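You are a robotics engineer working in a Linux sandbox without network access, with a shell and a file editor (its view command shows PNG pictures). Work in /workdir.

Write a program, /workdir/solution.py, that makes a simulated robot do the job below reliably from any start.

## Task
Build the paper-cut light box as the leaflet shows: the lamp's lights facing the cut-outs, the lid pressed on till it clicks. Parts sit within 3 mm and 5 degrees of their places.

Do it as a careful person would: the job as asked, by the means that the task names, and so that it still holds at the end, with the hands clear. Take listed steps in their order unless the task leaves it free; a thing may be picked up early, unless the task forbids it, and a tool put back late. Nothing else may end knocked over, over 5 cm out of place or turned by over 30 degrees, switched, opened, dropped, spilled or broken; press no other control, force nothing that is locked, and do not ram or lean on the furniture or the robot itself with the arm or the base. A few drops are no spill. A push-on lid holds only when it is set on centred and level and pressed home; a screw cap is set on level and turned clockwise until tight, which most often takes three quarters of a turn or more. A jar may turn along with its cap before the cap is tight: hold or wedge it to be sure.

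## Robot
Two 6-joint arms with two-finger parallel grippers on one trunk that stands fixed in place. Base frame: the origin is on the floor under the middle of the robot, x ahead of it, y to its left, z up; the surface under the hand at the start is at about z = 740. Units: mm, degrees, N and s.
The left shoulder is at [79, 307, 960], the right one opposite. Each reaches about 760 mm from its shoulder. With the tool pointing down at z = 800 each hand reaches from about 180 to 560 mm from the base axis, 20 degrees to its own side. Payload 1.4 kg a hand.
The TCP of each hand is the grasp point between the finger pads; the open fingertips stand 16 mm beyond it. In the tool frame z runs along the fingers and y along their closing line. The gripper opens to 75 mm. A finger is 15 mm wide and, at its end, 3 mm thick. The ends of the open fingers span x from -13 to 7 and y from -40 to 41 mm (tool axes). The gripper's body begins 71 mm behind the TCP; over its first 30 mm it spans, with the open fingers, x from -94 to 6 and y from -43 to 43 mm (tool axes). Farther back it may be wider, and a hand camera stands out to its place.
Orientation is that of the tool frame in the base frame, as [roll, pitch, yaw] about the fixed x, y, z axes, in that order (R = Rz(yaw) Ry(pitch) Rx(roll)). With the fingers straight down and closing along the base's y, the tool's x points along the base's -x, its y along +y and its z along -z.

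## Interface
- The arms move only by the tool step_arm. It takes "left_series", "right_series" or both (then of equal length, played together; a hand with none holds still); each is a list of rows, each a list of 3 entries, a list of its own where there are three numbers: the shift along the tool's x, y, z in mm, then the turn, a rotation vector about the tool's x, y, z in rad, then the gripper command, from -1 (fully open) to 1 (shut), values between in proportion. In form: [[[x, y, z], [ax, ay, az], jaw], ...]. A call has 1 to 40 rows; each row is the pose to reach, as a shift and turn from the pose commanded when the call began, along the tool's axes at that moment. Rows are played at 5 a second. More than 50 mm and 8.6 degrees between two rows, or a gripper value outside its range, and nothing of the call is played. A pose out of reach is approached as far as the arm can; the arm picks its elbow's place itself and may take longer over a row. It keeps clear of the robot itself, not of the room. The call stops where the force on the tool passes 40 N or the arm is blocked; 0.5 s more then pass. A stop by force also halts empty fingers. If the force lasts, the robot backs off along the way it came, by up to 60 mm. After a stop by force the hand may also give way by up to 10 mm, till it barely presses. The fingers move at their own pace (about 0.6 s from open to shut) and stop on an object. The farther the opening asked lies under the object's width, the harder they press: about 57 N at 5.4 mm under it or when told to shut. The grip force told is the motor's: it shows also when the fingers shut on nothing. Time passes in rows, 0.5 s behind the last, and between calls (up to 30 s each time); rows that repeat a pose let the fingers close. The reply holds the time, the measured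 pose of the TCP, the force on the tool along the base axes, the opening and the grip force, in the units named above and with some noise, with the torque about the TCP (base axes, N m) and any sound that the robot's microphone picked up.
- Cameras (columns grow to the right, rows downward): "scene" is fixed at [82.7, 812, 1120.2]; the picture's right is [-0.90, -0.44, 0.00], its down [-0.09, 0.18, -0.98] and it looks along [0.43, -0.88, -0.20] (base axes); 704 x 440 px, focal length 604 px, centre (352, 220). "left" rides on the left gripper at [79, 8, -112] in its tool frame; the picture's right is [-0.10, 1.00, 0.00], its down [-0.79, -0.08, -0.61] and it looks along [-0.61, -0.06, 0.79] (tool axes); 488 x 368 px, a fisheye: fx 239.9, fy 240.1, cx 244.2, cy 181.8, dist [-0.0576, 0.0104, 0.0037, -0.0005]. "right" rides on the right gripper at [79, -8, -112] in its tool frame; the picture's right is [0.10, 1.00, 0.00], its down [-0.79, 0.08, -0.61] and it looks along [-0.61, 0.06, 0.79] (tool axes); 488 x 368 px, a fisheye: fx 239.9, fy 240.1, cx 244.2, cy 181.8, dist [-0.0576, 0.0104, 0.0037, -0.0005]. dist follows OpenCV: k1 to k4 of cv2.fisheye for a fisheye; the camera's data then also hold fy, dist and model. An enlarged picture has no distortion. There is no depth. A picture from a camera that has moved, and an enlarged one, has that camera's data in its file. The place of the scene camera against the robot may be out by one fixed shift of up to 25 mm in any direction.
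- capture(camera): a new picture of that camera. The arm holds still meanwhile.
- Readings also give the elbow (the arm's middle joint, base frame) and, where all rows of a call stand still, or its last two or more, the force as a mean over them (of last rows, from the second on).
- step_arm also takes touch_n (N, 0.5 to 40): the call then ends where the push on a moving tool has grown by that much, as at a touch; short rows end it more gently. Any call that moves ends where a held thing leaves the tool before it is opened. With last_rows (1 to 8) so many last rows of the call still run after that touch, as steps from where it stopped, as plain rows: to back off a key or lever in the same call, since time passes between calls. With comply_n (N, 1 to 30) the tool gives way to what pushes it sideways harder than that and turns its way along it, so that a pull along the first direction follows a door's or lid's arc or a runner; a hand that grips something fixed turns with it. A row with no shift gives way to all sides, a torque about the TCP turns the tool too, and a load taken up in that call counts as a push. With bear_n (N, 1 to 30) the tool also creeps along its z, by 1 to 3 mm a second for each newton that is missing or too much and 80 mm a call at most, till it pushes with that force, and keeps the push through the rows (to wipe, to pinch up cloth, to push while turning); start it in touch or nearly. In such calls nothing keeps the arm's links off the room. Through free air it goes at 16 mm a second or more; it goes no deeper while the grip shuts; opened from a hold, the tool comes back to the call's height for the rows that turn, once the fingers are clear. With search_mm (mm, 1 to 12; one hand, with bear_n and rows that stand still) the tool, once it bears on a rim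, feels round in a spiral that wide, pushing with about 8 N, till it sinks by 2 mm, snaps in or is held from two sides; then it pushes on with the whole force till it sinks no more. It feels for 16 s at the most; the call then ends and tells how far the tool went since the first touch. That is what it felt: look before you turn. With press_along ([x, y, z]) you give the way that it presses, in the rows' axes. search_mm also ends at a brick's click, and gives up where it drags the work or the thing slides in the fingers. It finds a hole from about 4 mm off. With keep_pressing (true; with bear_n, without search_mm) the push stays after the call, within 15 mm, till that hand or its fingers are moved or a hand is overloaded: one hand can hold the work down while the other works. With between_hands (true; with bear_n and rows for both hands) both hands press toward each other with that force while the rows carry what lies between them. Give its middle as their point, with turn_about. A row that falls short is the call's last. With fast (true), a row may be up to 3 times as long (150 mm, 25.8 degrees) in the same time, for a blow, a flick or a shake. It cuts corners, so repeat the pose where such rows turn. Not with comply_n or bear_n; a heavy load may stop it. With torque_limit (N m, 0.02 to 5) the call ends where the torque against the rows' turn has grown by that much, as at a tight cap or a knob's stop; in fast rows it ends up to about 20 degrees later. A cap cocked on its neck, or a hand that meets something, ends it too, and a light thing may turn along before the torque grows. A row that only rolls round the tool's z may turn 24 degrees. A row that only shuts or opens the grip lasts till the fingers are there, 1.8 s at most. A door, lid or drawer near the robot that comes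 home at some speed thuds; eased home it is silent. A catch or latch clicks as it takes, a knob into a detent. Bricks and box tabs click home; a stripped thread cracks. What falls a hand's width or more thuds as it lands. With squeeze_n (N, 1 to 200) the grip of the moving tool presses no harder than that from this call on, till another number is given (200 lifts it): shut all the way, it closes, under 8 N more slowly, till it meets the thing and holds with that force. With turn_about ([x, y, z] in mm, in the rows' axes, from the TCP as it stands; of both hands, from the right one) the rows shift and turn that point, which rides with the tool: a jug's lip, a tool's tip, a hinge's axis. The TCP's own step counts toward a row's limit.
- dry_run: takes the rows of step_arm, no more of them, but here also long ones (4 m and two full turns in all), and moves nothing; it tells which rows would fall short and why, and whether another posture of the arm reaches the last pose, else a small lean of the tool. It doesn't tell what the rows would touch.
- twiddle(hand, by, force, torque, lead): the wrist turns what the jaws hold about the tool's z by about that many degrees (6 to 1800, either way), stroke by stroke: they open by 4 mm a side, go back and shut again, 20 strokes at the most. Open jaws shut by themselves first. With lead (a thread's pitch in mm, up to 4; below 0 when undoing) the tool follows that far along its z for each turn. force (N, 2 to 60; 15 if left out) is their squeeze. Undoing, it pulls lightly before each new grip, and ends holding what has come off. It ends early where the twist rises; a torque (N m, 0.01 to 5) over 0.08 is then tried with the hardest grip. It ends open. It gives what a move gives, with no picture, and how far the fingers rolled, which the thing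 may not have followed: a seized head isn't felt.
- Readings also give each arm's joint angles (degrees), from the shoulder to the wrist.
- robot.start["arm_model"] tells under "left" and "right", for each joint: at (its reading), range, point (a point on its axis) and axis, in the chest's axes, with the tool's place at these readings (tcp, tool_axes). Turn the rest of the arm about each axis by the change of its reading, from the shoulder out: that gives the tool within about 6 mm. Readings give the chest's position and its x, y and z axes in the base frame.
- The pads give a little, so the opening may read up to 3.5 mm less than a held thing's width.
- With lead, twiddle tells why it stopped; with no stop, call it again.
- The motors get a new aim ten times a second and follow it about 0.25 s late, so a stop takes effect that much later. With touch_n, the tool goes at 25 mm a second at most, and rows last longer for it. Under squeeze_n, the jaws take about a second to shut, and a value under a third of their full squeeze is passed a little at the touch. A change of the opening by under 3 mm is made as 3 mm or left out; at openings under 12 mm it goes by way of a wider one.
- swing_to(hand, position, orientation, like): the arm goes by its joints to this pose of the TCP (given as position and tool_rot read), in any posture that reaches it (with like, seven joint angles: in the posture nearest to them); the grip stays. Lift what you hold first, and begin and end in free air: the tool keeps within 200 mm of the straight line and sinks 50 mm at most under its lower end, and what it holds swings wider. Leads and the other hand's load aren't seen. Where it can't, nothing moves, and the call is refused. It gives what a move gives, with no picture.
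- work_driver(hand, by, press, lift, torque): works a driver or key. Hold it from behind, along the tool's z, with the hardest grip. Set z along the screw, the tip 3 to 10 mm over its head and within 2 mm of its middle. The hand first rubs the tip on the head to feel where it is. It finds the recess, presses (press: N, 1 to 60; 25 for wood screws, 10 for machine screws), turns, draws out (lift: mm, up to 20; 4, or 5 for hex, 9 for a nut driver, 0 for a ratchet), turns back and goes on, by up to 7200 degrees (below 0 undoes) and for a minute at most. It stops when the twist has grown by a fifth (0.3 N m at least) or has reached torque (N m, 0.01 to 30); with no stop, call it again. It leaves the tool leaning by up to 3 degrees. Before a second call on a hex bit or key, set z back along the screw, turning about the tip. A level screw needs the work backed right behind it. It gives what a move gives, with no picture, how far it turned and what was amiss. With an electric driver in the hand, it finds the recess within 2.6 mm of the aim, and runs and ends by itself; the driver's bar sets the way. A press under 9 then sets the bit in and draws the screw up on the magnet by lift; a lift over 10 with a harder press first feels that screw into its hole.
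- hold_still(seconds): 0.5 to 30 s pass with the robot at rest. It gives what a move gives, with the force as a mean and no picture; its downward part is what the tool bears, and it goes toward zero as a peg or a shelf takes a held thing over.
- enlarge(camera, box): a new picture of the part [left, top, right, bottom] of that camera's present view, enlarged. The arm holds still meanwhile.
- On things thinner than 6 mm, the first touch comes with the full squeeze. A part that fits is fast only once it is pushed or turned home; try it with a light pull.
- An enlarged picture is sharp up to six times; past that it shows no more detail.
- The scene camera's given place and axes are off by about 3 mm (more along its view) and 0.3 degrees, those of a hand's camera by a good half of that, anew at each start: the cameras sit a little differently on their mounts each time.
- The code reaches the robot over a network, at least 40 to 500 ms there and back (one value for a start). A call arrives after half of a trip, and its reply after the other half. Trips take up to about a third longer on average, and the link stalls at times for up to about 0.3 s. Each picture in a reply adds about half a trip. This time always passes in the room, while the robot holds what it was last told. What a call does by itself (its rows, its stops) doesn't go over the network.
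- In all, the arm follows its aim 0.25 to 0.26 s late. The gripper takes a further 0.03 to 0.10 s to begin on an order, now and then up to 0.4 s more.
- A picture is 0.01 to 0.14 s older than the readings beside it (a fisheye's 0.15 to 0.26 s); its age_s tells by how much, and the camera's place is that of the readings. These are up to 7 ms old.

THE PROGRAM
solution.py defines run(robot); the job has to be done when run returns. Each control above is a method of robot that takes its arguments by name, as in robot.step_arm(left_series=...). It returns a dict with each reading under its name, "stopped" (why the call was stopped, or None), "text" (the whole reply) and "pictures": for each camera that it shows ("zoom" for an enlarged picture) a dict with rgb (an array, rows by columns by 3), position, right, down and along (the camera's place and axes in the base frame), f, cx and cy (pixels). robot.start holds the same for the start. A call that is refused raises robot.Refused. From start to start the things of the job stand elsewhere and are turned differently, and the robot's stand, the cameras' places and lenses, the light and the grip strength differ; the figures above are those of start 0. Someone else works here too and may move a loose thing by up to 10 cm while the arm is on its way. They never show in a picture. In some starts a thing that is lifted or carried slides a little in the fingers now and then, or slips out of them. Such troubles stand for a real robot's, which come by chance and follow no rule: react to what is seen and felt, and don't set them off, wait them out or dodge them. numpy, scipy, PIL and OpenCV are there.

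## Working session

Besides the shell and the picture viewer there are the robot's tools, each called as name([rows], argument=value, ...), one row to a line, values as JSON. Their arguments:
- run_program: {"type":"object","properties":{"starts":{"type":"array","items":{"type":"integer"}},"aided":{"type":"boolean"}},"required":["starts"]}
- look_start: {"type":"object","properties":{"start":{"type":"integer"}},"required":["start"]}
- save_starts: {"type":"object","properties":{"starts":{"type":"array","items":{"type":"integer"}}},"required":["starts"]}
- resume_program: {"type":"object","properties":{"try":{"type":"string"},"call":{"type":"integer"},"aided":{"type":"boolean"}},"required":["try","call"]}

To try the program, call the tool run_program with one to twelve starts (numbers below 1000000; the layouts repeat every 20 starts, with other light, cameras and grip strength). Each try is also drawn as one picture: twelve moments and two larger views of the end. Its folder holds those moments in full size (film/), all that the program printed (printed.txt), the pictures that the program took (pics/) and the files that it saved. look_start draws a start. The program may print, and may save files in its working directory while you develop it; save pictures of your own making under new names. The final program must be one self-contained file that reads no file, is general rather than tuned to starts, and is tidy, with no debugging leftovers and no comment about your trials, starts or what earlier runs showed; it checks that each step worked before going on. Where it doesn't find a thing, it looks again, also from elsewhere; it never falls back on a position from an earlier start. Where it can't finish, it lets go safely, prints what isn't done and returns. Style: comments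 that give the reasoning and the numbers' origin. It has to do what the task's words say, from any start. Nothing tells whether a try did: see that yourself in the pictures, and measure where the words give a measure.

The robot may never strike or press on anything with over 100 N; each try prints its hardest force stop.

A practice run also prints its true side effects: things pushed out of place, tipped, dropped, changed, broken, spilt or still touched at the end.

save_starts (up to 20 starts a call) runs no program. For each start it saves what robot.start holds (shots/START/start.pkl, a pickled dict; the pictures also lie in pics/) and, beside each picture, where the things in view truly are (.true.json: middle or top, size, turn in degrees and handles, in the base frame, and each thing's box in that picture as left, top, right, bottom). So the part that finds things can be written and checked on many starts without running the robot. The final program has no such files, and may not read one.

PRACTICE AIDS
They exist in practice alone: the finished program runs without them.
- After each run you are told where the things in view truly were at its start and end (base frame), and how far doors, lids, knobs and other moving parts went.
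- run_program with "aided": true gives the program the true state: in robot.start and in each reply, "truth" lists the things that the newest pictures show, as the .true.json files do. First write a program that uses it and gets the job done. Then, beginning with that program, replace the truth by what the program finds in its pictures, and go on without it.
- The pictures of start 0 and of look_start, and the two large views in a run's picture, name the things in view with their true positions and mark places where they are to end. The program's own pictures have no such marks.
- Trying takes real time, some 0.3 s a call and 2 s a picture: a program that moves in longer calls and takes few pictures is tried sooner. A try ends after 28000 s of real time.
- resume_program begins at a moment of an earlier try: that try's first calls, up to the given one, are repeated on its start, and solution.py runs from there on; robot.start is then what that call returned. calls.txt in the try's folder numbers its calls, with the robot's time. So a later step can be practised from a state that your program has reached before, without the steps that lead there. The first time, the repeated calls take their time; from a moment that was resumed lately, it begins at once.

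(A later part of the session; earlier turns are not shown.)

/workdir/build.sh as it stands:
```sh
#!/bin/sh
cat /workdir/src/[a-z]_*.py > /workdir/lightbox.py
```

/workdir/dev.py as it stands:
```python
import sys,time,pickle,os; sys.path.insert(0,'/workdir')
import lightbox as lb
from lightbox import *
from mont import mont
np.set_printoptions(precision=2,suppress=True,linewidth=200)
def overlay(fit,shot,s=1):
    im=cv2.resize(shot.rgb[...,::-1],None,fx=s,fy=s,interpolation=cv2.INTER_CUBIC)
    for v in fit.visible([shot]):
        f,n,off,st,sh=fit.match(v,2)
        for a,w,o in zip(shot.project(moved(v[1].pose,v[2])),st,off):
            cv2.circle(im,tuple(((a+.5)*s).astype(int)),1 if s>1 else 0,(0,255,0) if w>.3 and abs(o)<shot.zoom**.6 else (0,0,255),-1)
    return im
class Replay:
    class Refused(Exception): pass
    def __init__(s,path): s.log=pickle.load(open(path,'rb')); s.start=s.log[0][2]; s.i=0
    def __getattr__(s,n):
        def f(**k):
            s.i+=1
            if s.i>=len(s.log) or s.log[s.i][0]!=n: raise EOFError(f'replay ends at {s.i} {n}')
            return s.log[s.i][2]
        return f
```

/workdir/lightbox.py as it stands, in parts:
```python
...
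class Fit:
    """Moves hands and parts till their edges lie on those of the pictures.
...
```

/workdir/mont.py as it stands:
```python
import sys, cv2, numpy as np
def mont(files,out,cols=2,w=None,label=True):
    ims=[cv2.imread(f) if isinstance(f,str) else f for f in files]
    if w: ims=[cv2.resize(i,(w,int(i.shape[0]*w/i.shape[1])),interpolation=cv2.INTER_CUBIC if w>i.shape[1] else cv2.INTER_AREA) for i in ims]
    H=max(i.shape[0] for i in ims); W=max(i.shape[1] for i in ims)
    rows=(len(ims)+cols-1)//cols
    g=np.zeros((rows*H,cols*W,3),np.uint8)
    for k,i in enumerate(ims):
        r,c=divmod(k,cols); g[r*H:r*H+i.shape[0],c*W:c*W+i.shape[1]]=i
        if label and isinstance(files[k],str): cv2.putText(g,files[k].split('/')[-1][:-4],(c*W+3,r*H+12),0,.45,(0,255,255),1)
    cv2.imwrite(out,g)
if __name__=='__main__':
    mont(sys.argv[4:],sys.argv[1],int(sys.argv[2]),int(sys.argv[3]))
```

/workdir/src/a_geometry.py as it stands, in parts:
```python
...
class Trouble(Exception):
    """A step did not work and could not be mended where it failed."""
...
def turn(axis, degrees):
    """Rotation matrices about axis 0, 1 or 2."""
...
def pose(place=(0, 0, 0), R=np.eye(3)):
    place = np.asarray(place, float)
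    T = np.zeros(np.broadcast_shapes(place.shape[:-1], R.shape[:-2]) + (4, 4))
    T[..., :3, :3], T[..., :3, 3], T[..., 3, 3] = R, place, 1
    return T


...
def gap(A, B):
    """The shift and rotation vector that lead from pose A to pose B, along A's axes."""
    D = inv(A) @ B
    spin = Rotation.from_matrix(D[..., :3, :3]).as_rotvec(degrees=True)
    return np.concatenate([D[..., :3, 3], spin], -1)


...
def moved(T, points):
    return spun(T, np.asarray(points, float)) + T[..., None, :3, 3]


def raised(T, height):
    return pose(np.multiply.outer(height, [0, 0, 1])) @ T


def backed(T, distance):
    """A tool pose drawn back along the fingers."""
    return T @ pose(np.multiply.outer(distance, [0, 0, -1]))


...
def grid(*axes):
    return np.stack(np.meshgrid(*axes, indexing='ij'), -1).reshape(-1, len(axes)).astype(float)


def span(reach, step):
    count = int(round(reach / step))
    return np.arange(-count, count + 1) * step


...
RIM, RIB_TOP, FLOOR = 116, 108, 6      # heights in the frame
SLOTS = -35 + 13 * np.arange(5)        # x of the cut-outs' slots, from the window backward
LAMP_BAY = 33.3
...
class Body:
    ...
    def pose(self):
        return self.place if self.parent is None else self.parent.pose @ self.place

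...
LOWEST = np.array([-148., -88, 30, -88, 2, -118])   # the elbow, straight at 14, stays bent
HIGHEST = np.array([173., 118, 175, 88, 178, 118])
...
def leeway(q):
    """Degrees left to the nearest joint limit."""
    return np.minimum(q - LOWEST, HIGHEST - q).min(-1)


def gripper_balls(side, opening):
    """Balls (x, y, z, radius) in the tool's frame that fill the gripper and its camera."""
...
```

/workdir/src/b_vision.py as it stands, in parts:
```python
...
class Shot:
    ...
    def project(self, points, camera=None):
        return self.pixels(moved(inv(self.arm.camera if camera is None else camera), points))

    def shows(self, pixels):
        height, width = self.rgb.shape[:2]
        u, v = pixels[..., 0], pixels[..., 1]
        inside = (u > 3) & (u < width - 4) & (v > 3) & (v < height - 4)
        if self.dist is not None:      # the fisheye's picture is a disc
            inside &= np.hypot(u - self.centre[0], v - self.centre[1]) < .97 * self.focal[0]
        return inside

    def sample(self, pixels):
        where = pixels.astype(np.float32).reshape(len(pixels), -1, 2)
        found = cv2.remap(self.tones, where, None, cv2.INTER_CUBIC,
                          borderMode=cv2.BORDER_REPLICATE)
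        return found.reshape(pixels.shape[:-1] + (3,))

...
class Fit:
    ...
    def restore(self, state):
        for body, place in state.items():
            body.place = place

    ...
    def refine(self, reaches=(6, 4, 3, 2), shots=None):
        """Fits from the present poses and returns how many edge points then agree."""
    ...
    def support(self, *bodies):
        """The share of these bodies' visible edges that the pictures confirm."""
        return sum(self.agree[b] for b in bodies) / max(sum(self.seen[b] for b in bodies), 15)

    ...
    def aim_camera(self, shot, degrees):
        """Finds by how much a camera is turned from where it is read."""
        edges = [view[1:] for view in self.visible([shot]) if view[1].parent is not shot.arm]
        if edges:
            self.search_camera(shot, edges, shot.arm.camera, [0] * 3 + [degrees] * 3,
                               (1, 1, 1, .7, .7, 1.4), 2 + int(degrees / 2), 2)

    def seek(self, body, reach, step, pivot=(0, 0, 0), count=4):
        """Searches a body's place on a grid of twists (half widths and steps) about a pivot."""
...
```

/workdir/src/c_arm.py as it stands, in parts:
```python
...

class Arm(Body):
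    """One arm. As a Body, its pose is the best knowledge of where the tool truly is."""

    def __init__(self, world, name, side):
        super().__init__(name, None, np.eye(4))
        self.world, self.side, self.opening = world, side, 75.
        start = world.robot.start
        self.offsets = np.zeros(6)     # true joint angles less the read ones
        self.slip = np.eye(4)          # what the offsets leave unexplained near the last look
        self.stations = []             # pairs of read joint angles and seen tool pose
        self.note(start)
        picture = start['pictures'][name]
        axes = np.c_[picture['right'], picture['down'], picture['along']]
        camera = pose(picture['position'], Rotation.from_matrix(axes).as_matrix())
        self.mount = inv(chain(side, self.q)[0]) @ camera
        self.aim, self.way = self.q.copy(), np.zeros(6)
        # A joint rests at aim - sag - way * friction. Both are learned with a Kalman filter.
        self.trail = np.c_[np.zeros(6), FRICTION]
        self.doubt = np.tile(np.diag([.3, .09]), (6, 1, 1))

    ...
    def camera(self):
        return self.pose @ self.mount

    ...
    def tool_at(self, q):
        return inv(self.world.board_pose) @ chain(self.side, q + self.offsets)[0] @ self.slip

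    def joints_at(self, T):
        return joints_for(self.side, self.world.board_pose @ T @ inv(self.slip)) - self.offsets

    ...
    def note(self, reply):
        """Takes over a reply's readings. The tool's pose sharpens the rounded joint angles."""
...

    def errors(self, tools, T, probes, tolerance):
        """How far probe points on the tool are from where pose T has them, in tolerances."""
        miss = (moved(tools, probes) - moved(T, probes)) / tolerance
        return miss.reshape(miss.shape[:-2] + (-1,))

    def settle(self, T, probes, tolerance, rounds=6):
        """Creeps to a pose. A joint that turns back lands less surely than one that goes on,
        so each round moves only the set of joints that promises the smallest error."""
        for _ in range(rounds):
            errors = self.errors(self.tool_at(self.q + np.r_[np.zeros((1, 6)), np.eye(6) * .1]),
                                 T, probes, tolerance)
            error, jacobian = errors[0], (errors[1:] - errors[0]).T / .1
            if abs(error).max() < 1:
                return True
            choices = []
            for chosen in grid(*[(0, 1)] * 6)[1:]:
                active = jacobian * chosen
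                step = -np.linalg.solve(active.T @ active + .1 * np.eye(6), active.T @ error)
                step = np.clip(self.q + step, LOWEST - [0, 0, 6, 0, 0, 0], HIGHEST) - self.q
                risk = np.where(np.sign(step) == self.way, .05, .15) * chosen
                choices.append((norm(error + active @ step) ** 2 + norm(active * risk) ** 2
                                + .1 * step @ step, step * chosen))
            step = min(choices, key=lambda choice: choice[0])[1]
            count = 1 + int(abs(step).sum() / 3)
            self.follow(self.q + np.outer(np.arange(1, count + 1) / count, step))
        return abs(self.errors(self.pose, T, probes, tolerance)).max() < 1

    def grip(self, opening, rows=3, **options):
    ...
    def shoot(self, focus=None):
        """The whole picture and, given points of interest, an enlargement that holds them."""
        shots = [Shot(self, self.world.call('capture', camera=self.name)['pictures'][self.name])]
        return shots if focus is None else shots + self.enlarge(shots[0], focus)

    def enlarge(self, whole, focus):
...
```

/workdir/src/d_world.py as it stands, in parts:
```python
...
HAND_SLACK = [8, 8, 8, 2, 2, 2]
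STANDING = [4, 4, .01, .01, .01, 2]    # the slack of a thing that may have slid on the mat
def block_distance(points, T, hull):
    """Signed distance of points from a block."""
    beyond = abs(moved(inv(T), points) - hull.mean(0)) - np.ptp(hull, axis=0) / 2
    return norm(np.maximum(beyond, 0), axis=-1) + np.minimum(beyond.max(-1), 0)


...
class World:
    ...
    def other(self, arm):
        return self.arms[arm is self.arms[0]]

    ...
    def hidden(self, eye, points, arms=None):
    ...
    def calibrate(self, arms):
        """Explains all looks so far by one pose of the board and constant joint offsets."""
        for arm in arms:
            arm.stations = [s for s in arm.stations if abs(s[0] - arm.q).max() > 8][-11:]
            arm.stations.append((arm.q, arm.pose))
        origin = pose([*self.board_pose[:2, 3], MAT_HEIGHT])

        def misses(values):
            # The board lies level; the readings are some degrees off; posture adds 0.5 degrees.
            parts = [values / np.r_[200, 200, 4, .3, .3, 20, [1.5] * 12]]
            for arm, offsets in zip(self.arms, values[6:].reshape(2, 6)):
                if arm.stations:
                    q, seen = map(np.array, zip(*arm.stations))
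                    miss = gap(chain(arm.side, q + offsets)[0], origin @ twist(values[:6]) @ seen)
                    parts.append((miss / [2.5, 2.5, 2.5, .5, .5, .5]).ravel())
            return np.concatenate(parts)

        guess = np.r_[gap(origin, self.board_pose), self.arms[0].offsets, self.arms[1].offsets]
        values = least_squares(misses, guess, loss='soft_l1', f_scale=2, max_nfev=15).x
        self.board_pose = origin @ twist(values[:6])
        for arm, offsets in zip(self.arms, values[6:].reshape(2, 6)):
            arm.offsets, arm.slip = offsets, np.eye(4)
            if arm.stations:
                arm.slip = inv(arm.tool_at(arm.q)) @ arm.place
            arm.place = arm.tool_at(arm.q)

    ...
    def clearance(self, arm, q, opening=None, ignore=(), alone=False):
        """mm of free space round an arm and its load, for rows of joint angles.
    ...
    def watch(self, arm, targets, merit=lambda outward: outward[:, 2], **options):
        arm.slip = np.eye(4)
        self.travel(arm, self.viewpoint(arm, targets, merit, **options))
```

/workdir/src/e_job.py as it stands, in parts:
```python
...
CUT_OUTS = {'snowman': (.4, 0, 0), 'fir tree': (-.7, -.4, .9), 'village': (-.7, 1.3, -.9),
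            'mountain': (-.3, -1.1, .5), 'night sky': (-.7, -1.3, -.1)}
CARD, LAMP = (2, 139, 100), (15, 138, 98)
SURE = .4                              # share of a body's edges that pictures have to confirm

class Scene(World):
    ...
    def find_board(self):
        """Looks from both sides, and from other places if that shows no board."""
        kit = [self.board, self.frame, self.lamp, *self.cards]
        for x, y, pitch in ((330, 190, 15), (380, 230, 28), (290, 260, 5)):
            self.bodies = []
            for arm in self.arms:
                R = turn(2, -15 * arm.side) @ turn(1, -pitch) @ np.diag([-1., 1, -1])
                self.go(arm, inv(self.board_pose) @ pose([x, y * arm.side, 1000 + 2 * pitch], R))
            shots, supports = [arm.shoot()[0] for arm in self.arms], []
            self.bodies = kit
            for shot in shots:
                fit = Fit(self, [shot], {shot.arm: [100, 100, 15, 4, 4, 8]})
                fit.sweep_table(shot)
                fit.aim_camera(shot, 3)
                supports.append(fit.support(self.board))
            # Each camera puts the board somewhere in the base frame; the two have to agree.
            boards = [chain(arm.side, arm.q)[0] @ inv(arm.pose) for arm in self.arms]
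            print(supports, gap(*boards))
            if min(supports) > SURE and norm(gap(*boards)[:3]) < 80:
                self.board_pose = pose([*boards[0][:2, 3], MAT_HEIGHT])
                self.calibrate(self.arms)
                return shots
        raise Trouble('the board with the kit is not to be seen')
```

```bash
cd /workdir && python3 - <<'EOF'
s=open('src/a_geometry.py').read()
s=s.replace('''    """Degrees left to the nearest joint limit."""
    return np.minimum(q - LOWEST, HIGHEST - q).min(-1)''','''    """Degrees left to the nearest joint limit. Near full stretch the elbow's buy little reach."""
    return (np.minimum(q - LOWEST, HIGHEST - q) * [1, 1, .5, 1, 1, 1]).min(-1)''')
open('src/a_geometry.py','w').write(s)
s=open('src/c_arm.py').read()
old=s[s.index("    def errors("):s.index("    def settle(")]
s=s.replace(old,'')
s=s.replace('''    def settle(self, T, probes, tolerance, rounds=6):''','''    def settle(self, goal, rounds=6):''')
s=s.replace('''            errors = self.errors(self.tool_at(self.q + np.r_[np.zeros((1, 6)), np.eye(6) * .1]),
                                 T, probes, tolerance)
''','''            errors = goal.errors(self.tool_at(self.q + np.r_[np.zeros((1, 6)), np.eye(6) * .1]))
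''')
s=s.replace("                return True\n","                return\n")
s=s.replace('''        return abs(self.errors(self.pose, T, probes, tolerance)).max() < 1
''','')
s=s.replace('''class Arm(Body):''','''class Goal:
    """A tool pose, judged at probe points that ride on the tool, with a tolerance (mm) along
    each axis of a reference pose."""

    def __init__(self, tool, probes, reference, tolerance):
        self.tool, self.probes = tool, probes
        self.scale = reference[:3, :3] / tolerance

    def errors(self, tools):
        miss = (moved(tools, self.probes) - moved(self.tool, self.probes)) @ self.scale
        return miss.reshape(miss.shape[:-2] + (-1,))

    def miss(self, arm):
        """The worst error, in tolerances."""
        return abs(self.errors(arm.pose)).max()


class Arm(Body):''')
s=s.replace("        self.note(start)\n","        self.seen_at = np.full(6, np.inf)              # the joint angles at the last look\n        self.note(start)\n")
open('src/c_arm.py','w').write(s)
s=open('src/d_world.py').read()
s=s.replace("            arm.stations.append((arm.q, arm.pose))\n","            arm.stations.append((arm.q, arm.pose))\n            arm.seen_at = arm.q\n")
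open('src/d_world.py','w').write(s)
s=open('src/e_job.py').read()
s=s.replace("            print(supports, gap(*boards))\n","").replace("SURE = .4 ","SURE = .5 ")
s+='''
    def look(self, arms, focus=None, slack=None):
        """Fits these hands' cameras, the frame and the bodies in slack to new pictures."""
        shots = [arm.shoot()[0] for arm in arms]
        hands = {arm: HAND_SLACK for arm in arms}
        for shot in shots:
            arm = shot.arm
            fit = Fit(self, [shot], {arm: HAND_SLACK})
            fit.refine()
            if abs(arm.q - arm.seen_at).max() > 10 or fit.support(self.board) < SURE:
                fit.restore(fit.expected)
                fit.aim_camera(shot, 7 if len(arm.stations) < 3 else 4)
        if focus is not None:
            shots += [zoom for shot in shots for zoom in shot.arm.enlarge(shot, focus)]
        fit = Fit(self, shots, {**hands, self.frame: STANDING, **(slack or {})})
        fit.refine((4, 3, 2, 2))
        return fit

    def tones_of(self, shots, points):
        """The median tones at those of the points that the pictures show, or None."""
        found = []
        for shot in shots:
            pixels = shot.project(points)
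            seen = shot.shows(pixels) & ~self.hidden(shot.arm.camera[:3, 3], points)
            found += list(shot.sample(pixels)[seen])
        return np.median(found, axis=0) if len(found) >= 5 else None

    def name_cards(self, shots):
        """Tells the cut-outs apart by their colours, and sorts them into the leaflet's order."""
        bare = grid(span(140, 20), span(340, 20), [.5])
        band = grid((-1.1, 1.1), span(60, 5), (89, 95))
        tones = []
        for card in self.cards:
            views = [(self.tones_of([shot], moved(card.pose, band)), self.tones_of([shot], bare))
                     for shot in shots]
            views = [a - b for a, b in views if a is not None and b is not None]
            if not views:
                raise Trouble('a cut-out is not to be seen')
            tones.append(np.mean(views, axis=0))
        print('tones', np.array(tones))
        wanted = np.array(list(CUT_OUTS.values()))
        order = min(itertools.permutations(range(5)),
                    key=lambda order: norm(np.array(tones)[list(order)] - wanted))
        self.cards = [self.cards[k] for k in order]
        for card, name in zip(self.cards, CUT_OUTS):
            card.name = name

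    def survey(self):
        """Finds the board, then the lid and the cut-outs from two more places."""
        self.find_board()
        front = grid((-130, -20), span(280, 40), (0, 90))
        for arm in self.arms:
            self.watch(arm, front[front[:, 1] * arm.side > -130],
                       lambda outward: outward[:, 2] - outward[:, 0], distances=(320, 420))
        fit = self.look(self.arms)
        self.calibrate(self.arms)
        self.lid.place = pose([-80, 0, 0])
        self.bodies.append(self.lid)
        fit = Fit(self, fit.shots, {self.lid: [100, 100, .01, .01, .01, 90]})
        fit.seek(self.lid, (110, 170, 0, 0, 0, 90), (6, 6, 1, 1, 1, 6))
        print('lid', gap(pose(), self.lid.pose), fit.support(self.lid))
        self.name_cards(fit.shots)


# ----------------------------------------------------------------------------------- the grips

DOWN = np.diag([-1., 1, -1])           # the tool's axes with the fingers straight down
APPROACH, LIFT, HOVER = 40, 28, RIM + 13


def panel_grips(shape, frame):
    """Ways to pinch a panel by its faces at its solid top or side band.

    Gives the tool poses in the panel's frame, how high in the frame each has to let go, and a
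    cost. The fingers stay over the rim: between two cut-outs they would have no room to open.
    """
    half_thick, half_wide, high = shape.hull[1]
    side, lean, along, depth = grid((-1, 1), span(88, 4), span(60, 10), (8, 13)).T
    R = turn(0, lean) @ turn(2, 90 * side) @ DOWN
    grips = pose(np.c_[0 * along, along, high - depth] - R @ [0, 0, 16], R)
    pad = grid(np.arange(-43, 7, 2), [0], np.arange(-19, 16, 2))
    pad = pad[pad[:, 0] > pad[:, 2] - 21]              # a finger's face is a triangle
    _, y, z = np.moveaxis(abs(moved(grips, pad)), -1, 0)
    area = 4 * ((y < half_wide) & (z < high) & ((z > high - 16) | (y > half_wide - 13))).sum(1)
    balls = gripper_balls(0, 2 * half_thick + 14)
    centres, body = moved(grips, balls[:, :3]), balls[:, 2] < -40
    clear = (block_distance(centres, pose(), shape.hull) - balls[:, 3])[:, body].min(1) > 6
    grips, centres, area = (a[clear & (area > 200)] for a in (grips, centres, area))
    heights = np.arange(FLOOR, 80, 2)
    room = np.array([(block_distance(centres + [0, 0, height], pose(), frame.hull)
                      - balls[:, 3]).min(1) for height in heights])
    release = heights[np.minimum((room < 4).sum(0), len(heights) - 1)]
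    return grips, release, release / 8 + 400 / area + abs(grips[:, 1, 3]) / 60


def strain(room):
    """A cost for little leeway in the joints; under 4 degrees is too little to correct in."""
    return np.where(room < 4, np.inf, np.maximum(12 - room, 0) ** 2 / 16)


class Job(Scene):
    """Builds the box."""

    def pose_cost(self, arm, tools, opening, ignore):
        """For each sequence of tool poses: the strain, or infinity if it is too tight there."""
        q = arm.joints_at(tools)
        cost = strain(leeway(q).min(0))
        for row in q:
            able = np.isfinite(cost)
            room = self.clearance(arm, row[able], opening, ignore, alone=True)
            cost[able] += np.where(room < 8, np.inf, np.maximum(25 - room, 0) / 8)
        return cost

    def seat_pose(self, part, height):
        x = LAMP_BAY if part is self.lamp else SLOTS[self.cards.index(part)]
        return raised(self.frame.pose @ pose([x, 0, 0]), height)

    def seating_cost(self, arm, part, grips, release):
        tools = np.array([self.seat_pose(part, height) @ grips
                          for height in (HOVER + 0 * release, release)])
        return self.pose_cost(arm, tools, 20, (part, self.frame, *self.seated()))

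    def seated(self):
        return [body for body in self.bodies if body.parent is self.frame]

    def plan_take(self, part):
        """The arm, the grip and the tool's pose with which to draw a panel from its holder.

        A holder at the edge of the reach is met with the tool leaning out of the panel's plane.
        A grip that can't reach the frame is kept to its arm's own end, to be handed over.
        """
        grips, release, cost = panel_grips(part.shape, self.frame.shape)
        seating = {arm: cost + self.seating_cost(arm, part, grips, release) for arm in self.arms}
        outward = np.sign(grips[:, 0, 1]) * -1
        choices = []
        for arm, lean in itertools.product(self.arms, (0, 4, 8, 12, 16, 20)):
            onward = min(seating[self.other(arm)].min() + 8, seating[arm].min() + 16)
            own_end = (grips[:, 1, 3] * arm.side > 35) & (grips[:, 1, 2] * arm.side < -.2)
            total = np.minimum(seating[arm], np.where(own_end, onward + cost / 4, np.inf))
            able = np.flatnonzero(np.isfinite(total))
            tools = part.pose @ grips[able] @ pose(R=turn(0, lean * outward[able]))
            total = total[able] + .7 * lean + self.pose_cost(
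                arm, np.array([backed(tools, APPROACH), tools, raised(tools, LIFT)]), 45, (part,))
            if np.isfinite(total).any():
                k = total.argmin()
                choices.append((total[k], arm, grips[able[k]], inv(part.pose) @ tools[k], lean,
                                np.isfinite(seating[arm][able[k]]), release[able[k]]))
        if not choices:
            raise Trouble(f'the {part.name} is out of reach')
        return min(choices, key=lambda choice: choice[0])[1:]
'''
open('src/e_job.py','w').write(s)
EOF
./build.sh; cat > t8.py <<'EOF'
from dev import *
lay=sorted({(470,-75),(420,-25),(420,75),(520,75),(470,75),(370,-25),(520,25),(370,75),(420,25),(370,25),(320,-25),(420,125),(520,-75),(470,25),(370,-75)})
j=Job(Replay('runs/008_start0/log.pkl')); j.bodies=[j.board,j.frame,j.lamp,*j.cards,j.lid]; j.lid.place=pose([-100,0,0])
print([len(panel_grips(p.shape,j.frame.shape)[0]) for p in (j.cards[0],j.lamp)])
for b in lay:
    j.board_pose=pose([*b,748]); t=time.time(); print(b)
    for p,n in zip(j.cards+[j.lamp],list(CUT_OUTS)+['lamp']):
        try: arm,G,T,lean,direct,rel=j.plan_take(p)
        except Trouble as e: print('  ',n,e); continue
        print(f'   {n:10s} {arm.name:5s} th {np.degrees(np.arctan2(G[1,2],-G[2,2])):4.0f} cam {"top" if G[2,0]>0 else "low"} tcp {G[1:3,3].round()} lean {lean} {"" if direct else "HAND"} drop {rel-6}', 'dz',(p.pose@T)[0,2].round(2), arm.joints_at(p.pose@T).round(), arm.joints_at(j.seat_pose(p,HOVER)@G).round())
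    print('   t',time.time()-t)
EOF
python3 t8.py
```

```text
[1192, 1204]
(320, -25)
   snowman    right th   40 cam low tcp [-0. 99.] lean 0  drop 30 dz 0.0 [ -5.  12. 125.  46.  50. -96.] [ 35.  10.  99.  45.  58. -47.]
   fir tree   right th   40 cam low tcp [-0. 99.] lean 0  drop 30 dz 0.0 [ 68.  39.  90.  14.  76. -17.] [ 34.  12.  96.  47.  58. -49.]
   village    left  th  -40 cam low tcp [ 0. 99.] lean 0  drop 30 dz 0.0 [ 70.  49.  72.  21.  78. -15.] [ 39.  21.  85.  46.  60. -43.]
   mountain   left  th  -60 cam low tcp [-6. 95.] lean 0  drop 32 dz 0.0 [ -3.  32. 107.  45.  30. -95.] [ 33.  16. 103.  18.  43. -38.]
   night sky  left  th  -48 cam low tcp [ 2. 98.] lean 0  drop 30 dz 0.0 [  1.  10. 132.  37.  42. -89.] [ 34.  22.  88.  39.  52. -45.]
   lamp       right th   40 cam top tcp [-50. 102.] lean 0  drop 26 dz 0.0 [-21.  44.  90.  62.  53.  64.] [ 13.  19.  99.  52.  51. 107.]
   t 7.345305442810059
(370, -75)
   snowman    right th   40 cam top tcp [-10. 104.] lean 0  drop 24 dz 0.0 [-25.  38. 101.  60.  54.  59.] [ 12.  14. 104.  52.  51. 106.]
   fir tree   left  th  -72 cam low tcp [-15.  97.] lean 0  drop 28 dz 0.0 [  5.   9. 151.   4.  19. -73.] [ 35.  24. 102.  -7.  39. -24.]
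   village    right th   40 cam top tcp [-10. 104.] lean 0  drop 24 dz 0.0 [-34.  24. 127.  55.  58.  48.] [ 12.  20.  96.  54.  51. 105.]
   mountain   left  th  -72 cam low tcp [-5. 97.] lean 0  drop 28 dz 0.0 [  1.  42.  96.  37.  18. -85.] [ 32.  28.  97.  -3.  36. -26.]
   night sky  left  th  -48 cam low tcp [ 2. 98.] lean 0  drop 30 dz 0.0 [ 10.  18. 122.  30.  43. -76.] [ 36.  39.  62.  47.  53. -43.]
   lamp       right th   36 cam top tcp [  1. 103.] lean 0  drop 26 dz 0.0 [-17.  51.  74.  67.  56.  69.] [ 13.  30.  80.  61.  55. 106.]
   t 6.392049789428711
(370, -25)
   snowman    right th   44 cam low tcp [-1. 99.] lean 0  drop 30 dz 0.0 [ -6.  23. 112.  50.  46. -98.] [ 30.  18.  90.  47.  53. -52.]
   fir tree   left  th  -48 cam low tcp [ 2. 98.] lean 0  drop 30 dz 0.0 [  1.   1. 142.  36.  42. -88.] [ 33.  24.  84.  40.  52. -45.]
   village    left  th  -48 cam low tcp [ 2. 98.] lean 0  drop 30 dz 0.0 [ 64.  48.  77.  10.  71. -18.] [ 32.  27.  80.  42.  51. -47.]
   mountain   left  th  -60 cam low tcp [ 4. 95.] lean 0  drop 32 dz 0.0 [ -4.  42.  90.  54.  30. -97.] [ 28.  25.  91.  26.  40. -43.]
   night sky  left  th  -48 cam low tcp [ 2. 98.] lean 0  drop 30 dz 0.0 [  1.  19. 120.  40.  42. -89.] [ 31.  32.  72.  47.  50. -49.]
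   lamp       right th   40 cam top tcp [-40. 102.] lean 0  drop 26 dz 0.0 [-17.  53.  74.  67.  52.  68.] [ 13.  30.  83.  57.  51. 107.]
   t 6.150835752487183
(370, 25)
   snowman    right th   48 cam low tcp [-2. 98.] lean 0  drop 30 dz 0.0 [  1.  22. 115.  42.  42. -89.] [ 34.  21.  88.  39.  52. -44.]
   fir tree   right th   48 cam low tcp [-2. 98.] lean 0  drop 30 dz 0.0 [ 64.  48.  77.  10.  71. -18.] [ 33.  24.  84.  40.  52. -45.]
   village    left  th  -48 cam low tcp [ 2. 98.] lean 0  drop 30 dz 0.0 [ 61.  39.  93.   3.  69. -20.] [ 26.  22.  86.  45.  48. -53.]
   mountain   left  th  -40 cam top tcp [ 40. 104.] lean 0  drop 24 dz 0.0 [-18.  50.  80.  65.  52.  67.] [ 14.  23.  92.  53.  51. 108.]
   night sky  left  th  -44 cam low tcp [ 1. 99.] lean 0  drop 30 dz 0.0 [ -6.  21. 116.  49.  46. -99.] [ 26.  29.  73.  54.  51. -56.]
   lamp       right th   60 cam low tcp [-4. 93.] lean 0  drop 34 dz 0.0 [ -3.  45.  85.  56.  30. -97.] [ 26.  31.  81.  30.  39. -45.]
   t 7.1423399448394775
(370, 75)
   snowman    right th   72 cam low tcp [ 5. 97.] lean 0  drop 28 dz 0.0 [  2.  29. 121.  25.  18. -84.] [ 35.  21. 107.  -8.  39. -24.]
   fir tree   left  th  -40 cam top tcp [ 10. 104.] lean 0  drop 24 dz 0.0 [-34.  24. 127.  55.  58.  48.] [ 12.  17. 100.  53.  51. 106.]
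   village    right th   72 cam low tcp [15. 97.] lean 0  drop 28 dz 0.0 [  5.   9. 151.   4.  19. -73.] [ 34.  26.  99.  -5.  38. -24.]
   mountain   left  th  -36 cam top tcp [ -1. 105.] lean 0  drop 24 dz 0.0 [-18.  48.  80.  65.  56.  68.] [ 14.  23.  90.  57.  55. 107.]
   night sky  left  th  -40 cam top tcp [ 10. 104.] lean 0  drop 24 dz 0.0 [-26.  36. 105.  59.  55.  58.] [ 11.  26.  88.  57.  51. 104.]
   lamp       right th   72 cam low tcp [ 5. 95.] lean 0  drop 30 dz 0.0 [  1.  45.  91.  39.  18. -86.] [ 30.  33.  88.   2.  35. -28.]
   t 7.9154722690582275
(420, -25)
   snowman    right th   40 cam top tcp [-40. 104.] lean 0  drop 24 dz 0.0 [-19.  44.  90.  61.  53.  66.] [ 14.  26.  89.  55.  51. 108.]
   fir tree   left  th  -48 cam low tcp [ 2. 98.] lean 0  drop 30 dz 0.0 [  1.  11. 131.  37.  42. -89.] [ 30.  35.  67.  49.  50. -49.]
   village    right th   40 cam top tcp [-30. 104.] lean 0  drop 24 dz 0.0 [-24.  27. 121.  51.  54.  60.] [ 14.  32.  79.  57.  51. 108.]
   mountain   left  th  -64 cam low tcp [-6. 94.] lean 0  drop 32 dz 0.0 [ -3.  54.  71.  62.  26. -97.] [ 25.  35.  77.  26.  36. -43.]
   night sky  left  th  -52 cam low tcp [-7. 97.] lean 0  drop 32 dz 0.0 [  1.  30. 106.  44.  38. -89.] [ 28.  44.  54.  51.  46. -50.]
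   lamp       right th   28 cam top tcp [-18.  99.] lean 0  drop 30 dz 0.0 [-10.  58.  59.  69.  62.  79.] [ 17.  47.  49.  75.  63. 109.]
   t 7.0603766441345215
(420, 25)
   snowman    right th   60 cam low tcp [ 6. 95.] lean 0  drop 32 dz 0.0 [ -2.  36. 101.  48.  30. -95.] [ 29.  28.  86.  27.  40. -43.]
   fir tree   left  th  -40 cam top tcp [ 30. 104.] lean 0  drop 24 dz 0.0 [-24.  27. 121.  51.  54.  60.] [ 15.  29.  84.  55.  52. 109.]
   village    left  th  -48 cam low tcp [ 2. 98.] lean 0  drop 30 dz 0.0 [ 56.  45.  83.   9.  66. -24.] [ 24.  34.  69.  54.  47. -57.]
   mountain   left  th  -44 cam low tcp [ 1. 99.] lean 0  drop 30 dz 0.0 [ -4.  50.  68.  67.  46. -96.] [ 24.  39.  58.  62.  51. -58.]
   night sky  left  th  -40 cam top tcp [ 20. 104.] lean 0  drop 24 dz 0.0 [-17.  40.  98.  56.  52.  68.] [ 15.  39.  68.  61.  52. 109.]
   lamp       right th   60 cam low tcp [ 6. 93.] lean 0  drop 34 dz 0.0 [ -2.  56.  65.  63.  30. -94.] [ 25.  44.  59.  41.  38. -47.]
   t 6.877570390701294
(420, 75)
   snowman    right th   72 cam low tcp [ 5. 97.] lean 0  drop 28 dz 0.0 [  2.  37. 106.  32.  18. -85.] [ 31.  30.  93.  -1.  36. -27.]
   fir tree   left  th  -40 cam top tcp [ 10. 104.] lean 0  drop 24 dz 0.0 [-29.  30. 116.  56.  56.  54.] [ 11.  28.  85.  59.  51. 104.]
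   village    right th   72 cam low tcp [15. 97.] lean 0  drop 28 dz 0.0 [  4.  18. 139.  11.  18. -76.] [ 31.  35.  84.   3.  35. -27.]
   mountain   left  th  -24 cam top tcp [ -3. 102.] lean 0  drop 28 dz 0.0 [-13.  54.  63.  69.  67.  76.] [ 16.  37.  63.  73.  67. 107.]
   night sky  left  th  -40 cam top tcp [ 10. 104.] lean 0  drop 24 dz 0.0 [-22.  43.  91.  63.  54.  62.] [ 10.  38.  70.  65.  51. 102.]
   lamp       right th   72 cam low tcp [ 5. 95.] lean 0  drop 30 dz 0.0 [  1.  56.  71.  49.  18. -86.] [ 27.  44.  70.  11.  32. -31.]
   t 6.292658567428589
(420, 125)
   snowman    right th   72 cam low tcp [ 5. 97.] lean 0  drop 28 dz 0.0 [  9.  34. 113.   7.  20. -63.] [ 37.  35.  85.  -2.  40. -23.]
   fir tree   left  th  -40 cam top tcp [ 10. 104.] lean 0  drop 24 dz 0.0 [-37.  35. 107.  64.  59.  46.] [ 3. 28. 84. 65. 50. 95.]
   village    right th   72 cam low tcp [15. 97.] lean 0  drop 28 dz 0.0 [ 15.  18. 144. -20.  23. -50.] [ 36.  42.  75.   3.  39. -23.]
   mountain   left  th  -20 cam top tcp [-45. 102.] lean 0  drop 28 dz 0.0 [-13.  53.  63.  69.  71.  77.] [ 16.  38.  60.  76.  71. 107.]
   night sky  left  th  -36 cam top tcp [ -1. 105.] lean 0  drop 24 dz 0.0 [-27.  45.  86.  67.  58.  58.] [ 6. 38. 67. 71. 54. 97.]
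   lamp       right th   72 cam low tcp [ 5. 95.] lean 0  drop 30 dz 0.0 [  7.  52.  79.  28.  19. -68.] [ 32.  50.  60.  12.  36. -26.]
   t 5.253540515899658
(470, -75)
   snowman    right th   36 cam top tcp [  1. 105.] lean 0  drop 24 dz 0.0 [-17.  52.  72.  68.  56.  69.] [ 12.  38.  67.  67.  55. 105.]
   fir tree   left  th  -72 cam low tcp [-15.  97.] lean 0  drop 28 dz 0.0 [  4.  26. 125.  18.  18. -78.] [ 29.  43.  70.  10.  33. -29.]
   village    right th   40 cam top tcp [-10. 104.] lean 0  drop 24 dz 0.0 [-25.  36. 104.  59.  54.  58.] [  9.  44.  58.  70.  51. 102.]
   mountain   left  th  -72 cam low tcp [-35.  97.] lean 0  drop 28 dz 0.0 [  5.  62.  59.  46.  19. -76.] [ 29.  53.  54.  17.  34. -29.]
   night sky  left  th  -72 cam low tcp [-35.  97.] lean 0  drop 28 dz 0.0 [  6.  41.  99.  23.  19. -73.] [ 29.  57.  46.  21.  33. -30.]
   lamp       right th   68 cam low tcp [35. 91.] lean 12  drop 34 dz 0.21 [-11.  62.  58.  56.  22. -91.] [ 14.  52.  48.  49.  26. -57.]
   t 4.6405487060546875
(470, 25)
   snowman    right th   60 cam low tcp [-4. 95.] lean 0  drop 32 dz 0.0 [ -3.  46.  83.  57.  30. -97.] [ 25.  38.  69.  37.  38. -48.]
   fir tree   left  th  -40 cam top tcp [ 20. 104.] lean 0  drop 24 dz 0.0 [-19.  33. 110.  52.  53.  66.] [ 14.  42.  63.  63.  51. 108.]
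   village    left  th  -56 cam low tcp [ 3. 96.] lean 0  drop 32 dz 0.0 [ 50.  49.  82.   1.  58. -25.] [ 19.  44.  55.  55.  38. -58.]
   mountain   left  th  -64 cam low tcp [-46.  94.] lean 4  drop 32 dz 0.07 [ -4.  62.  55.  62.  26. -91.] [ 22.  47.  56.  39.  33. -47.]
   night sky  left  th  -48 cam top tcp [ 22. 103.] lean 0  drop 34 dz 0.0 [-17.  54.  78.  66.  45.  66.] [ 12.  52.  49.  66.  43. 107.]
   lamp       right th   72 cam low tcp [ 5. 95.] lean 8  drop 30 dz 0.14 [ -4.  60.  63.  45.  18. -80.] [ 20.  53.  52.  29.  27. -40.]
   t 4.545854806900024
(470, 75)
   snowman    right th   72 cam low tcp [ 5. 97.] lean 0  drop 28 dz 0.0 [  1.  46.  89.  41.  18. -86.] [ 28.  39.  77.   8.  33. -30.]
   fir tree   left  th  -40 cam top tcp [ 10. 104.] lean 0  drop 24 dz 0.0 [-25.  36. 104.  59.  54.  58.] [  9.  41.  65.  67.  51. 102.]
   village    right th   72 cam low tcp [15. 97.] lean 0  drop 28 dz 0.0 [  4.  26. 125.  18.  18. -78.] [ 28.  46.  65.  13.  33. -30.]
   mountain   left  th  -60 cam low tcp [-46.  95.] lean 8  drop 32 dz 0.14 [ -9.  59.  58.  62.  30. -94.] [ 17.  46.  54.  53.  34. -58.]
   night sky  left  th  -40 cam top tcp [10. 99.] lean 0  drop 30 dz 0.0 [-20.  53.  74.  69.  53.  65.] [  9.  54.  42.  77.  51. 101.]
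   lamp       right th   76 cam low tcp [ 4. 94.] lean 4  drop 30 dz 0.07 [  0.  62.  62.  38.  15. -73.] [ 24.  56.  52.  13.  28. -28.]
   t 4.596527814865112
(520, -75)
   snowman    right th   44 cam top tcp [-11. 104.] lean 8  drop 30 dz 0.14 [-19.  61.  60.  67.  46.  71.] [  8.  52.  47.  74.  47. 101.]
   fir tree   left  th  -72 cam low tcp [-5. 97.] lean 0  drop 28 dz 0.0 [  2.  35. 109.  31.  18. -85.] [ 25.  56.  46.  25.  31. -33.]
   village    right th   56 cam top tcp [-13.  96.] lean 4  drop 56 dz 0.07 [-26.  54.  87.  68.  39.  52.] [  6.  61.  39.  72.  34. 100.]
   mountain   left  th  -76 cam low tcp [46. 96.] lean 12  drop 28 dz 0.21 [ -5.  63.  61.  27.  16. -63.] [ 19.  58.  46.  24.  23. -35.]
   night sky  left  th  -40 cam top tcp [ 40. 104.] lean 0 HAND drop 24 dz 0.0 [-4. 54. 70. 59. 50. 85.] [ 20.  70.  14.  80.  53. 115.]
   lamp       right th   12 cam low tcp [-43. 101.] lean 20 HAND drop 30 dz 0.34 [ -4.  58.  51.  52.  77. -89.] [ 19.  65.  14.  97.  79. -71.]
   t 3.156236171722412
(520, 25)
   snowman    right th   68 cam low tcp [35. 93.] lean 0  drop 32 dz 0.0 [ -0.  58.  65.  58.  22. -91.] [ 25.  52.  51.  31.  33. -39.]
   fir tree   left  th  -52 cam top tcp [ 23. 102.] lean 0  drop 40 dz 0.0 [-19.  49.  91.  63.  42.  60.] [ 11.  56.  46.  65.  39. 107.]
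   village    right th   72 cam low tcp [25. 92.] lean 4  drop 34 dz 0.07 [ -3.  34. 112.  30.  18. -88.] [ 22.  58.  44.  29.  28. -38.]
   mountain   left  th  -76 cam low tcp [-4. 96.] lean 16  drop 28 dz 0.28 [-10.  63.  62.  30.  15. -68.] [ 14.  55.  49.  32.  20. -45.]
   night sky the cut-out is out of reach
   lamp       right th   72 cam low tcp [-35.  95.] lean 16 HAND drop 30 dz 0.28 [ -8.  65.  55.  34.  19. -67.] [ 15.  72.  14.  56.  23. -50.]
   t 4.060994386672974
(520, 75)
   snowman    right th   72 cam low tcp [ 5. 97.] lean 0  drop 28 dz 0.0 [  1.  57.  69.  51.  18. -86.] [ 26.  52.  55.  20.  31. -33.]
   fir tree   left  th  -48 cam top tcp [12. 98.] lean 0  drop 42 dz 0.0 [-24.  50.  86.  68.  47.  56.] [  7.  57.  42.  74.  42. 100.]
   village    right th   76 cam low tcp [ 4. 96.] lean 0  drop 28 dz 0.0 [  1.  37. 109.  32.  14. -88.] [ 24.  58.  47.  17.  28. -28.]
   mountain   left  th  -76 cam low tcp [-4. 96.] lean 20  drop 28 dz 0.34 [-15.  63.  60.  35.  14. -72.] [  9.  56.  44.  49.  16. -58.]
   night sky  left  th  -12 cam low tcp [ 43. 103.] lean 0 HAND drop 28 dz 0.0 [ -4.  49.  64.  68.  78. -94.] [ 19.  64.  14.  98.  79. -70.]
   lamp       right th   72 cam low tcp [-35.  95.] lean 12 HAND drop 30 dz 0.21 [ -3.  67.  52.  33.  20. -64.] [ 19.  73.  14.  48.  26. -41.]
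   t 3.6687841415405273
```

```bash
cd /workdir && sed -i 's/grid((-1, 1), span(88, 4), span(60, 10), (8, 13)).T/grid((-1, 1), span(88, 4), span(60, 10), (3, 8, 13)).T/' src/e_job.py && ./build.sh; cat > t9.py <<'EOF'
from dev import *
j=Job(Replay('runs/008_start0/log.pkl')); j.lid.place=pose([-100,0,0])
for b in [(520,-75),(520,25),(520,75)]:
    j.board_pose=pose([*b,748]); print(b)
    for k,n in((4,'sky'),(5,'lamp')):
        p=(j.cards+[j.lamp])[k]; j.bodies=[j.board,j.frame,j.lid]+([j.lamp] if k<5 else [])
        G,rel,cost=panel_grips(p.shape,j.frame.shape)
        for arm in j.arms:
            q=np.array([arm.joints_at(j.seat_pose(p,h)@G) for h in (HOVER+0*rel,rel)]); lw=leeway(q).min(0)
            cl=np.minimum(*[j.clearance(arm,x,20,(p,j.frame),alone=True) for x in q])
            for top in (0,1):
                m=np.flatnonzero(((G[:,2,0]>0)==top)&(lw>2)&(cl>5)); m=m[np.argsort(-lw[m]+cost[m])][:3]
                for i in m: print(f'  {n} {arm.name} top{top} th {np.degrees(np.arctan2(G[i,1,2],-G[i,2,2])):.0f} tcp {G[i,1:3,3].round()} drop {rel[i]-6} lw {lw[i]:.1f} cl {cl[i]:.0f}',q[0,i].round(),q[1,i].round())
EOF
python3 t9.py
```

```text
(520, -75)
  sky left top0 th -88 tcp [46. 98.] drop 24 lw 15.1 cl 5 [ 17.  58.  61. -22.  17.  -7.] [ 17.  69.  63. -35.  17.  -7.]
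  sky left top0 th -88 tcp [46. 93.] drop 30 lw 15.1 cl 6 [ 17.  59.  61. -23.  17.  -7.] [ 17.  69.  63. -35.  17.  -7.]
  sky left top0 th -88 tcp [36. 93.] drop 30 lw 14.7 cl 8 [ 18.  60.  59. -22.  18.  -6.] [ 18.  70.  62. -35.  18.  -6.]
  sky right top1 th 80 tcp [-26.  90.] drop 72 lw 5.9 cl 15 [  3.  69.  42.  53.  10. 107.] [  3.  73.  45.  45.  10. 107.]
  sky right top1 th 80 tcp [-26.  95.] drop 72 lw 5.6 cl 16 [  3.  69.  41.  54.  10. 107.] [  3.  73.  45.  46.  10. 107.]
  sky right top1 th 80 tcp [-26. 100.] drop 72 lw 5.2 cl 18 [  3.  69.  40.  55.  10. 107.] [  3.  72.  45.  47.  10. 107.]
  lamp left top0 th -88 tcp [66. 91.] drop 32 lw 12.5 cl 6 [ 15.  62.  55. -19.  15.  -8.] [ 15.  71.  58. -31.  15.  -8.]
  lamp left top0 th -88 tcp [56. 91.] drop 32 lw 11.7 cl 6 [ 16.  63.  53. -19.  16.  -7.] [ 16.  72.  56. -31.  16.  -7.]
  lamp left top0 th -88 tcp [46. 91.] drop 32 lw 10.8 cl 6 [ 17.  64.  52. -18.  17.  -7.] [ 17.  73.  54. -30.  17.  -7.]
  lamp right top0 th 84 tcp [-6. 97.] drop 26 lw 6.0 cl 19 [  6.  61.  42.  32.   8. -45.] [  6.  67.  54.  14.   8. -45.]
  lamp right top0 th 84 tcp [-16.  92.] drop 32 lw 4.2 cl 17 [  5.  63.  38.  39.   8. -50.] [  5.  68.  51.  22.   8. -50.]
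  lamp right top0 th 84 tcp [-16.  97.] drop 26 lw 3.5 cl 16 [  5.  64.  37.  40.   8. -50.] [  5.  68.  51.  22.   8. -50.]
(520, 25)
  sky left top0 th -84 tcp [16. 99.] drop 24 lw 10.0 cl 23 [ 10.  54.  59.   7.  12. -30.] [ 10.  62.  67.  -9.  12. -30.]
  sky left top0 th -84 tcp [16. 94.] drop 30 lw 10.0 cl 24 [ 10.  54.  60.   6.  12. -30.] [ 10.  62.  67.  -9.  12. -30.]
  sky left top0 th -80 tcp [16. 95.] drop 28 lw 9.7 cl 29 [ 11.  57.  49.  27.  15. -42.] [ 11.  63.  60.  10.  15. -42.]
  sky left top1 th -80 tcp [ 66. 100.] drop 42 lw 5.9 cl 40 [  4.  66.  46.  46.  11. 112.] [  4.  74.  50.  35.  11. 112.]
  sky left top1 th -80 tcp [66. 95.] drop 46 lw 5.9 cl 40 [  4.  66.  46.  45.  11. 112.] [  4.  74.  50.  35.  11. 112.]
  sky left top1 th -76 tcp [56. 96.] drop 52 lw 5.9 cl 40 [  5.  67.  42.  52.  15. 110.] [  5.  73.  47.  41.  15. 110.]
  sky right top0 th 76 tcp [ 4. 96.] drop 28 lw 2.1 cl 8 [ 18.  64.  34.  30.  23. -36.] [ 18.  67.  50.  11.  23. -36.]
  lamp left top0 th -84 tcp [ 6. 97.] drop 26 lw 9.7 cl 30 [ 11.  60.  49.  10.  13. -28.] [ 11.  67.  58.  -6.  13. -28.]
  lamp left top0 th -84 tcp [16. 97.] drop 26 lw 9.6 cl 23 [ 10.  59.  49.  12.  12. -30.] [ 10.  67.  58.  -3.  12. -30.]
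  lamp left top0 th -84 tcp [16. 92.] drop 32 lw 9.7 cl 24 [ 10.  60.  50.  11.  12. -30.] [ 10.  67.  58.  -3.  12. -30.]
  lamp right top0 th 88 tcp [-16.  96.] drop 26 lw 12.3 cl 8 [ 15.  62.  55. -18.  15.  -8.] [ 15.  72.  57. -31.  15.  -8.]
  lamp right top0 th 88 tcp [-26.  96.] drop 26 lw 11.8 cl 5 [ 14.  61.  56. -18.  14.  -8.] [ 14.  71.  59. -31.  14.  -8.]
  lamp right top0 th 88 tcp [-26.  91.] drop 32 lw 11.8 cl 6 [ 14.  61.  56. -19.  14.  -8.] [ 14.  71.  59. -31.  14.  -8.]
(520, 75)
  sky left top0 th -84 tcp [16. 99.] drop 24 lw 5.9 cl 23 [  5.  56.  51.  33.   8. -49.] [  5.  63.  61.  16.   8. -49.]
  sky left top0 th -84 tcp [16. 94.] drop 30 lw 5.9 cl 24 [  5.  56.  52.  32.   8. -49.] [  5.  63.  61.  16.   8. -49.]
  sky left top0 th -84 tcp [26. 99.] drop 24 lw 5.3 cl 18 [  4.  58.  46.  42.   7. -56.] [  4.  64.  58.  24.   7. -56.]
  sky left top1 th -80 tcp [26. 90.] drop 72 lw 5.9 cl 40 [  3.  69.  42.  53.  10. 107.] [  3.  73.  45.  45.  10. 107.]
  sky left top1 th -80 tcp [26. 95.] drop 72 lw 5.6 cl 40 [  3.  69.  41.  54.  10. 107.] [  3.  73.  45.  46.  10. 107.]
  sky left top1 th -80 tcp [ 26. 100.] drop 72 lw 5.2 cl 40 [  3.  69.  40.  55.  10. 107.] [  3.  72.  45.  47.  10. 107.]
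  lamp left top0 th -84 tcp [ 6. 97.] drop 26 lw 6.0 cl 30 [  6.  61.  42.  32.   8. -45.] [  6.  67.  54.  14.   8. -45.]
  lamp left top0 th -84 tcp [16. 92.] drop 32 lw 4.2 cl 24 [  5.  63.  38.  39.   8. -50.] [  5.  68.  51.  22.   8. -50.]
  lamp left top0 th -84 tcp [16. 97.] drop 26 lw 3.5 cl 23 [  5.  64.  37.  40.   8. -50.] [  5.  68.  51.  22.   8. -50.]
  lamp right top0 th 88 tcp [-66.  91.] drop 32 lw 12.5 cl 6 [ 15.  62.  55. -19.  15.  -8.] [ 15.  71.  58. -31.  15.  -8.]
  lamp right top0 th 88 tcp [-56.  91.] drop 32 lw 11.7 cl 6 [ 16.  63.  53. -19.  16.  -7.] [ 16.  72.  56. -31.  16.  -7.]
  lamp right top0 th 88 tcp [-46.  91.] drop 32 lw 10.8 cl 6 [ 17.  64.  52. -18.  17.  -7.] [ 17.  73.  54. -30.  17.  -7.]
```

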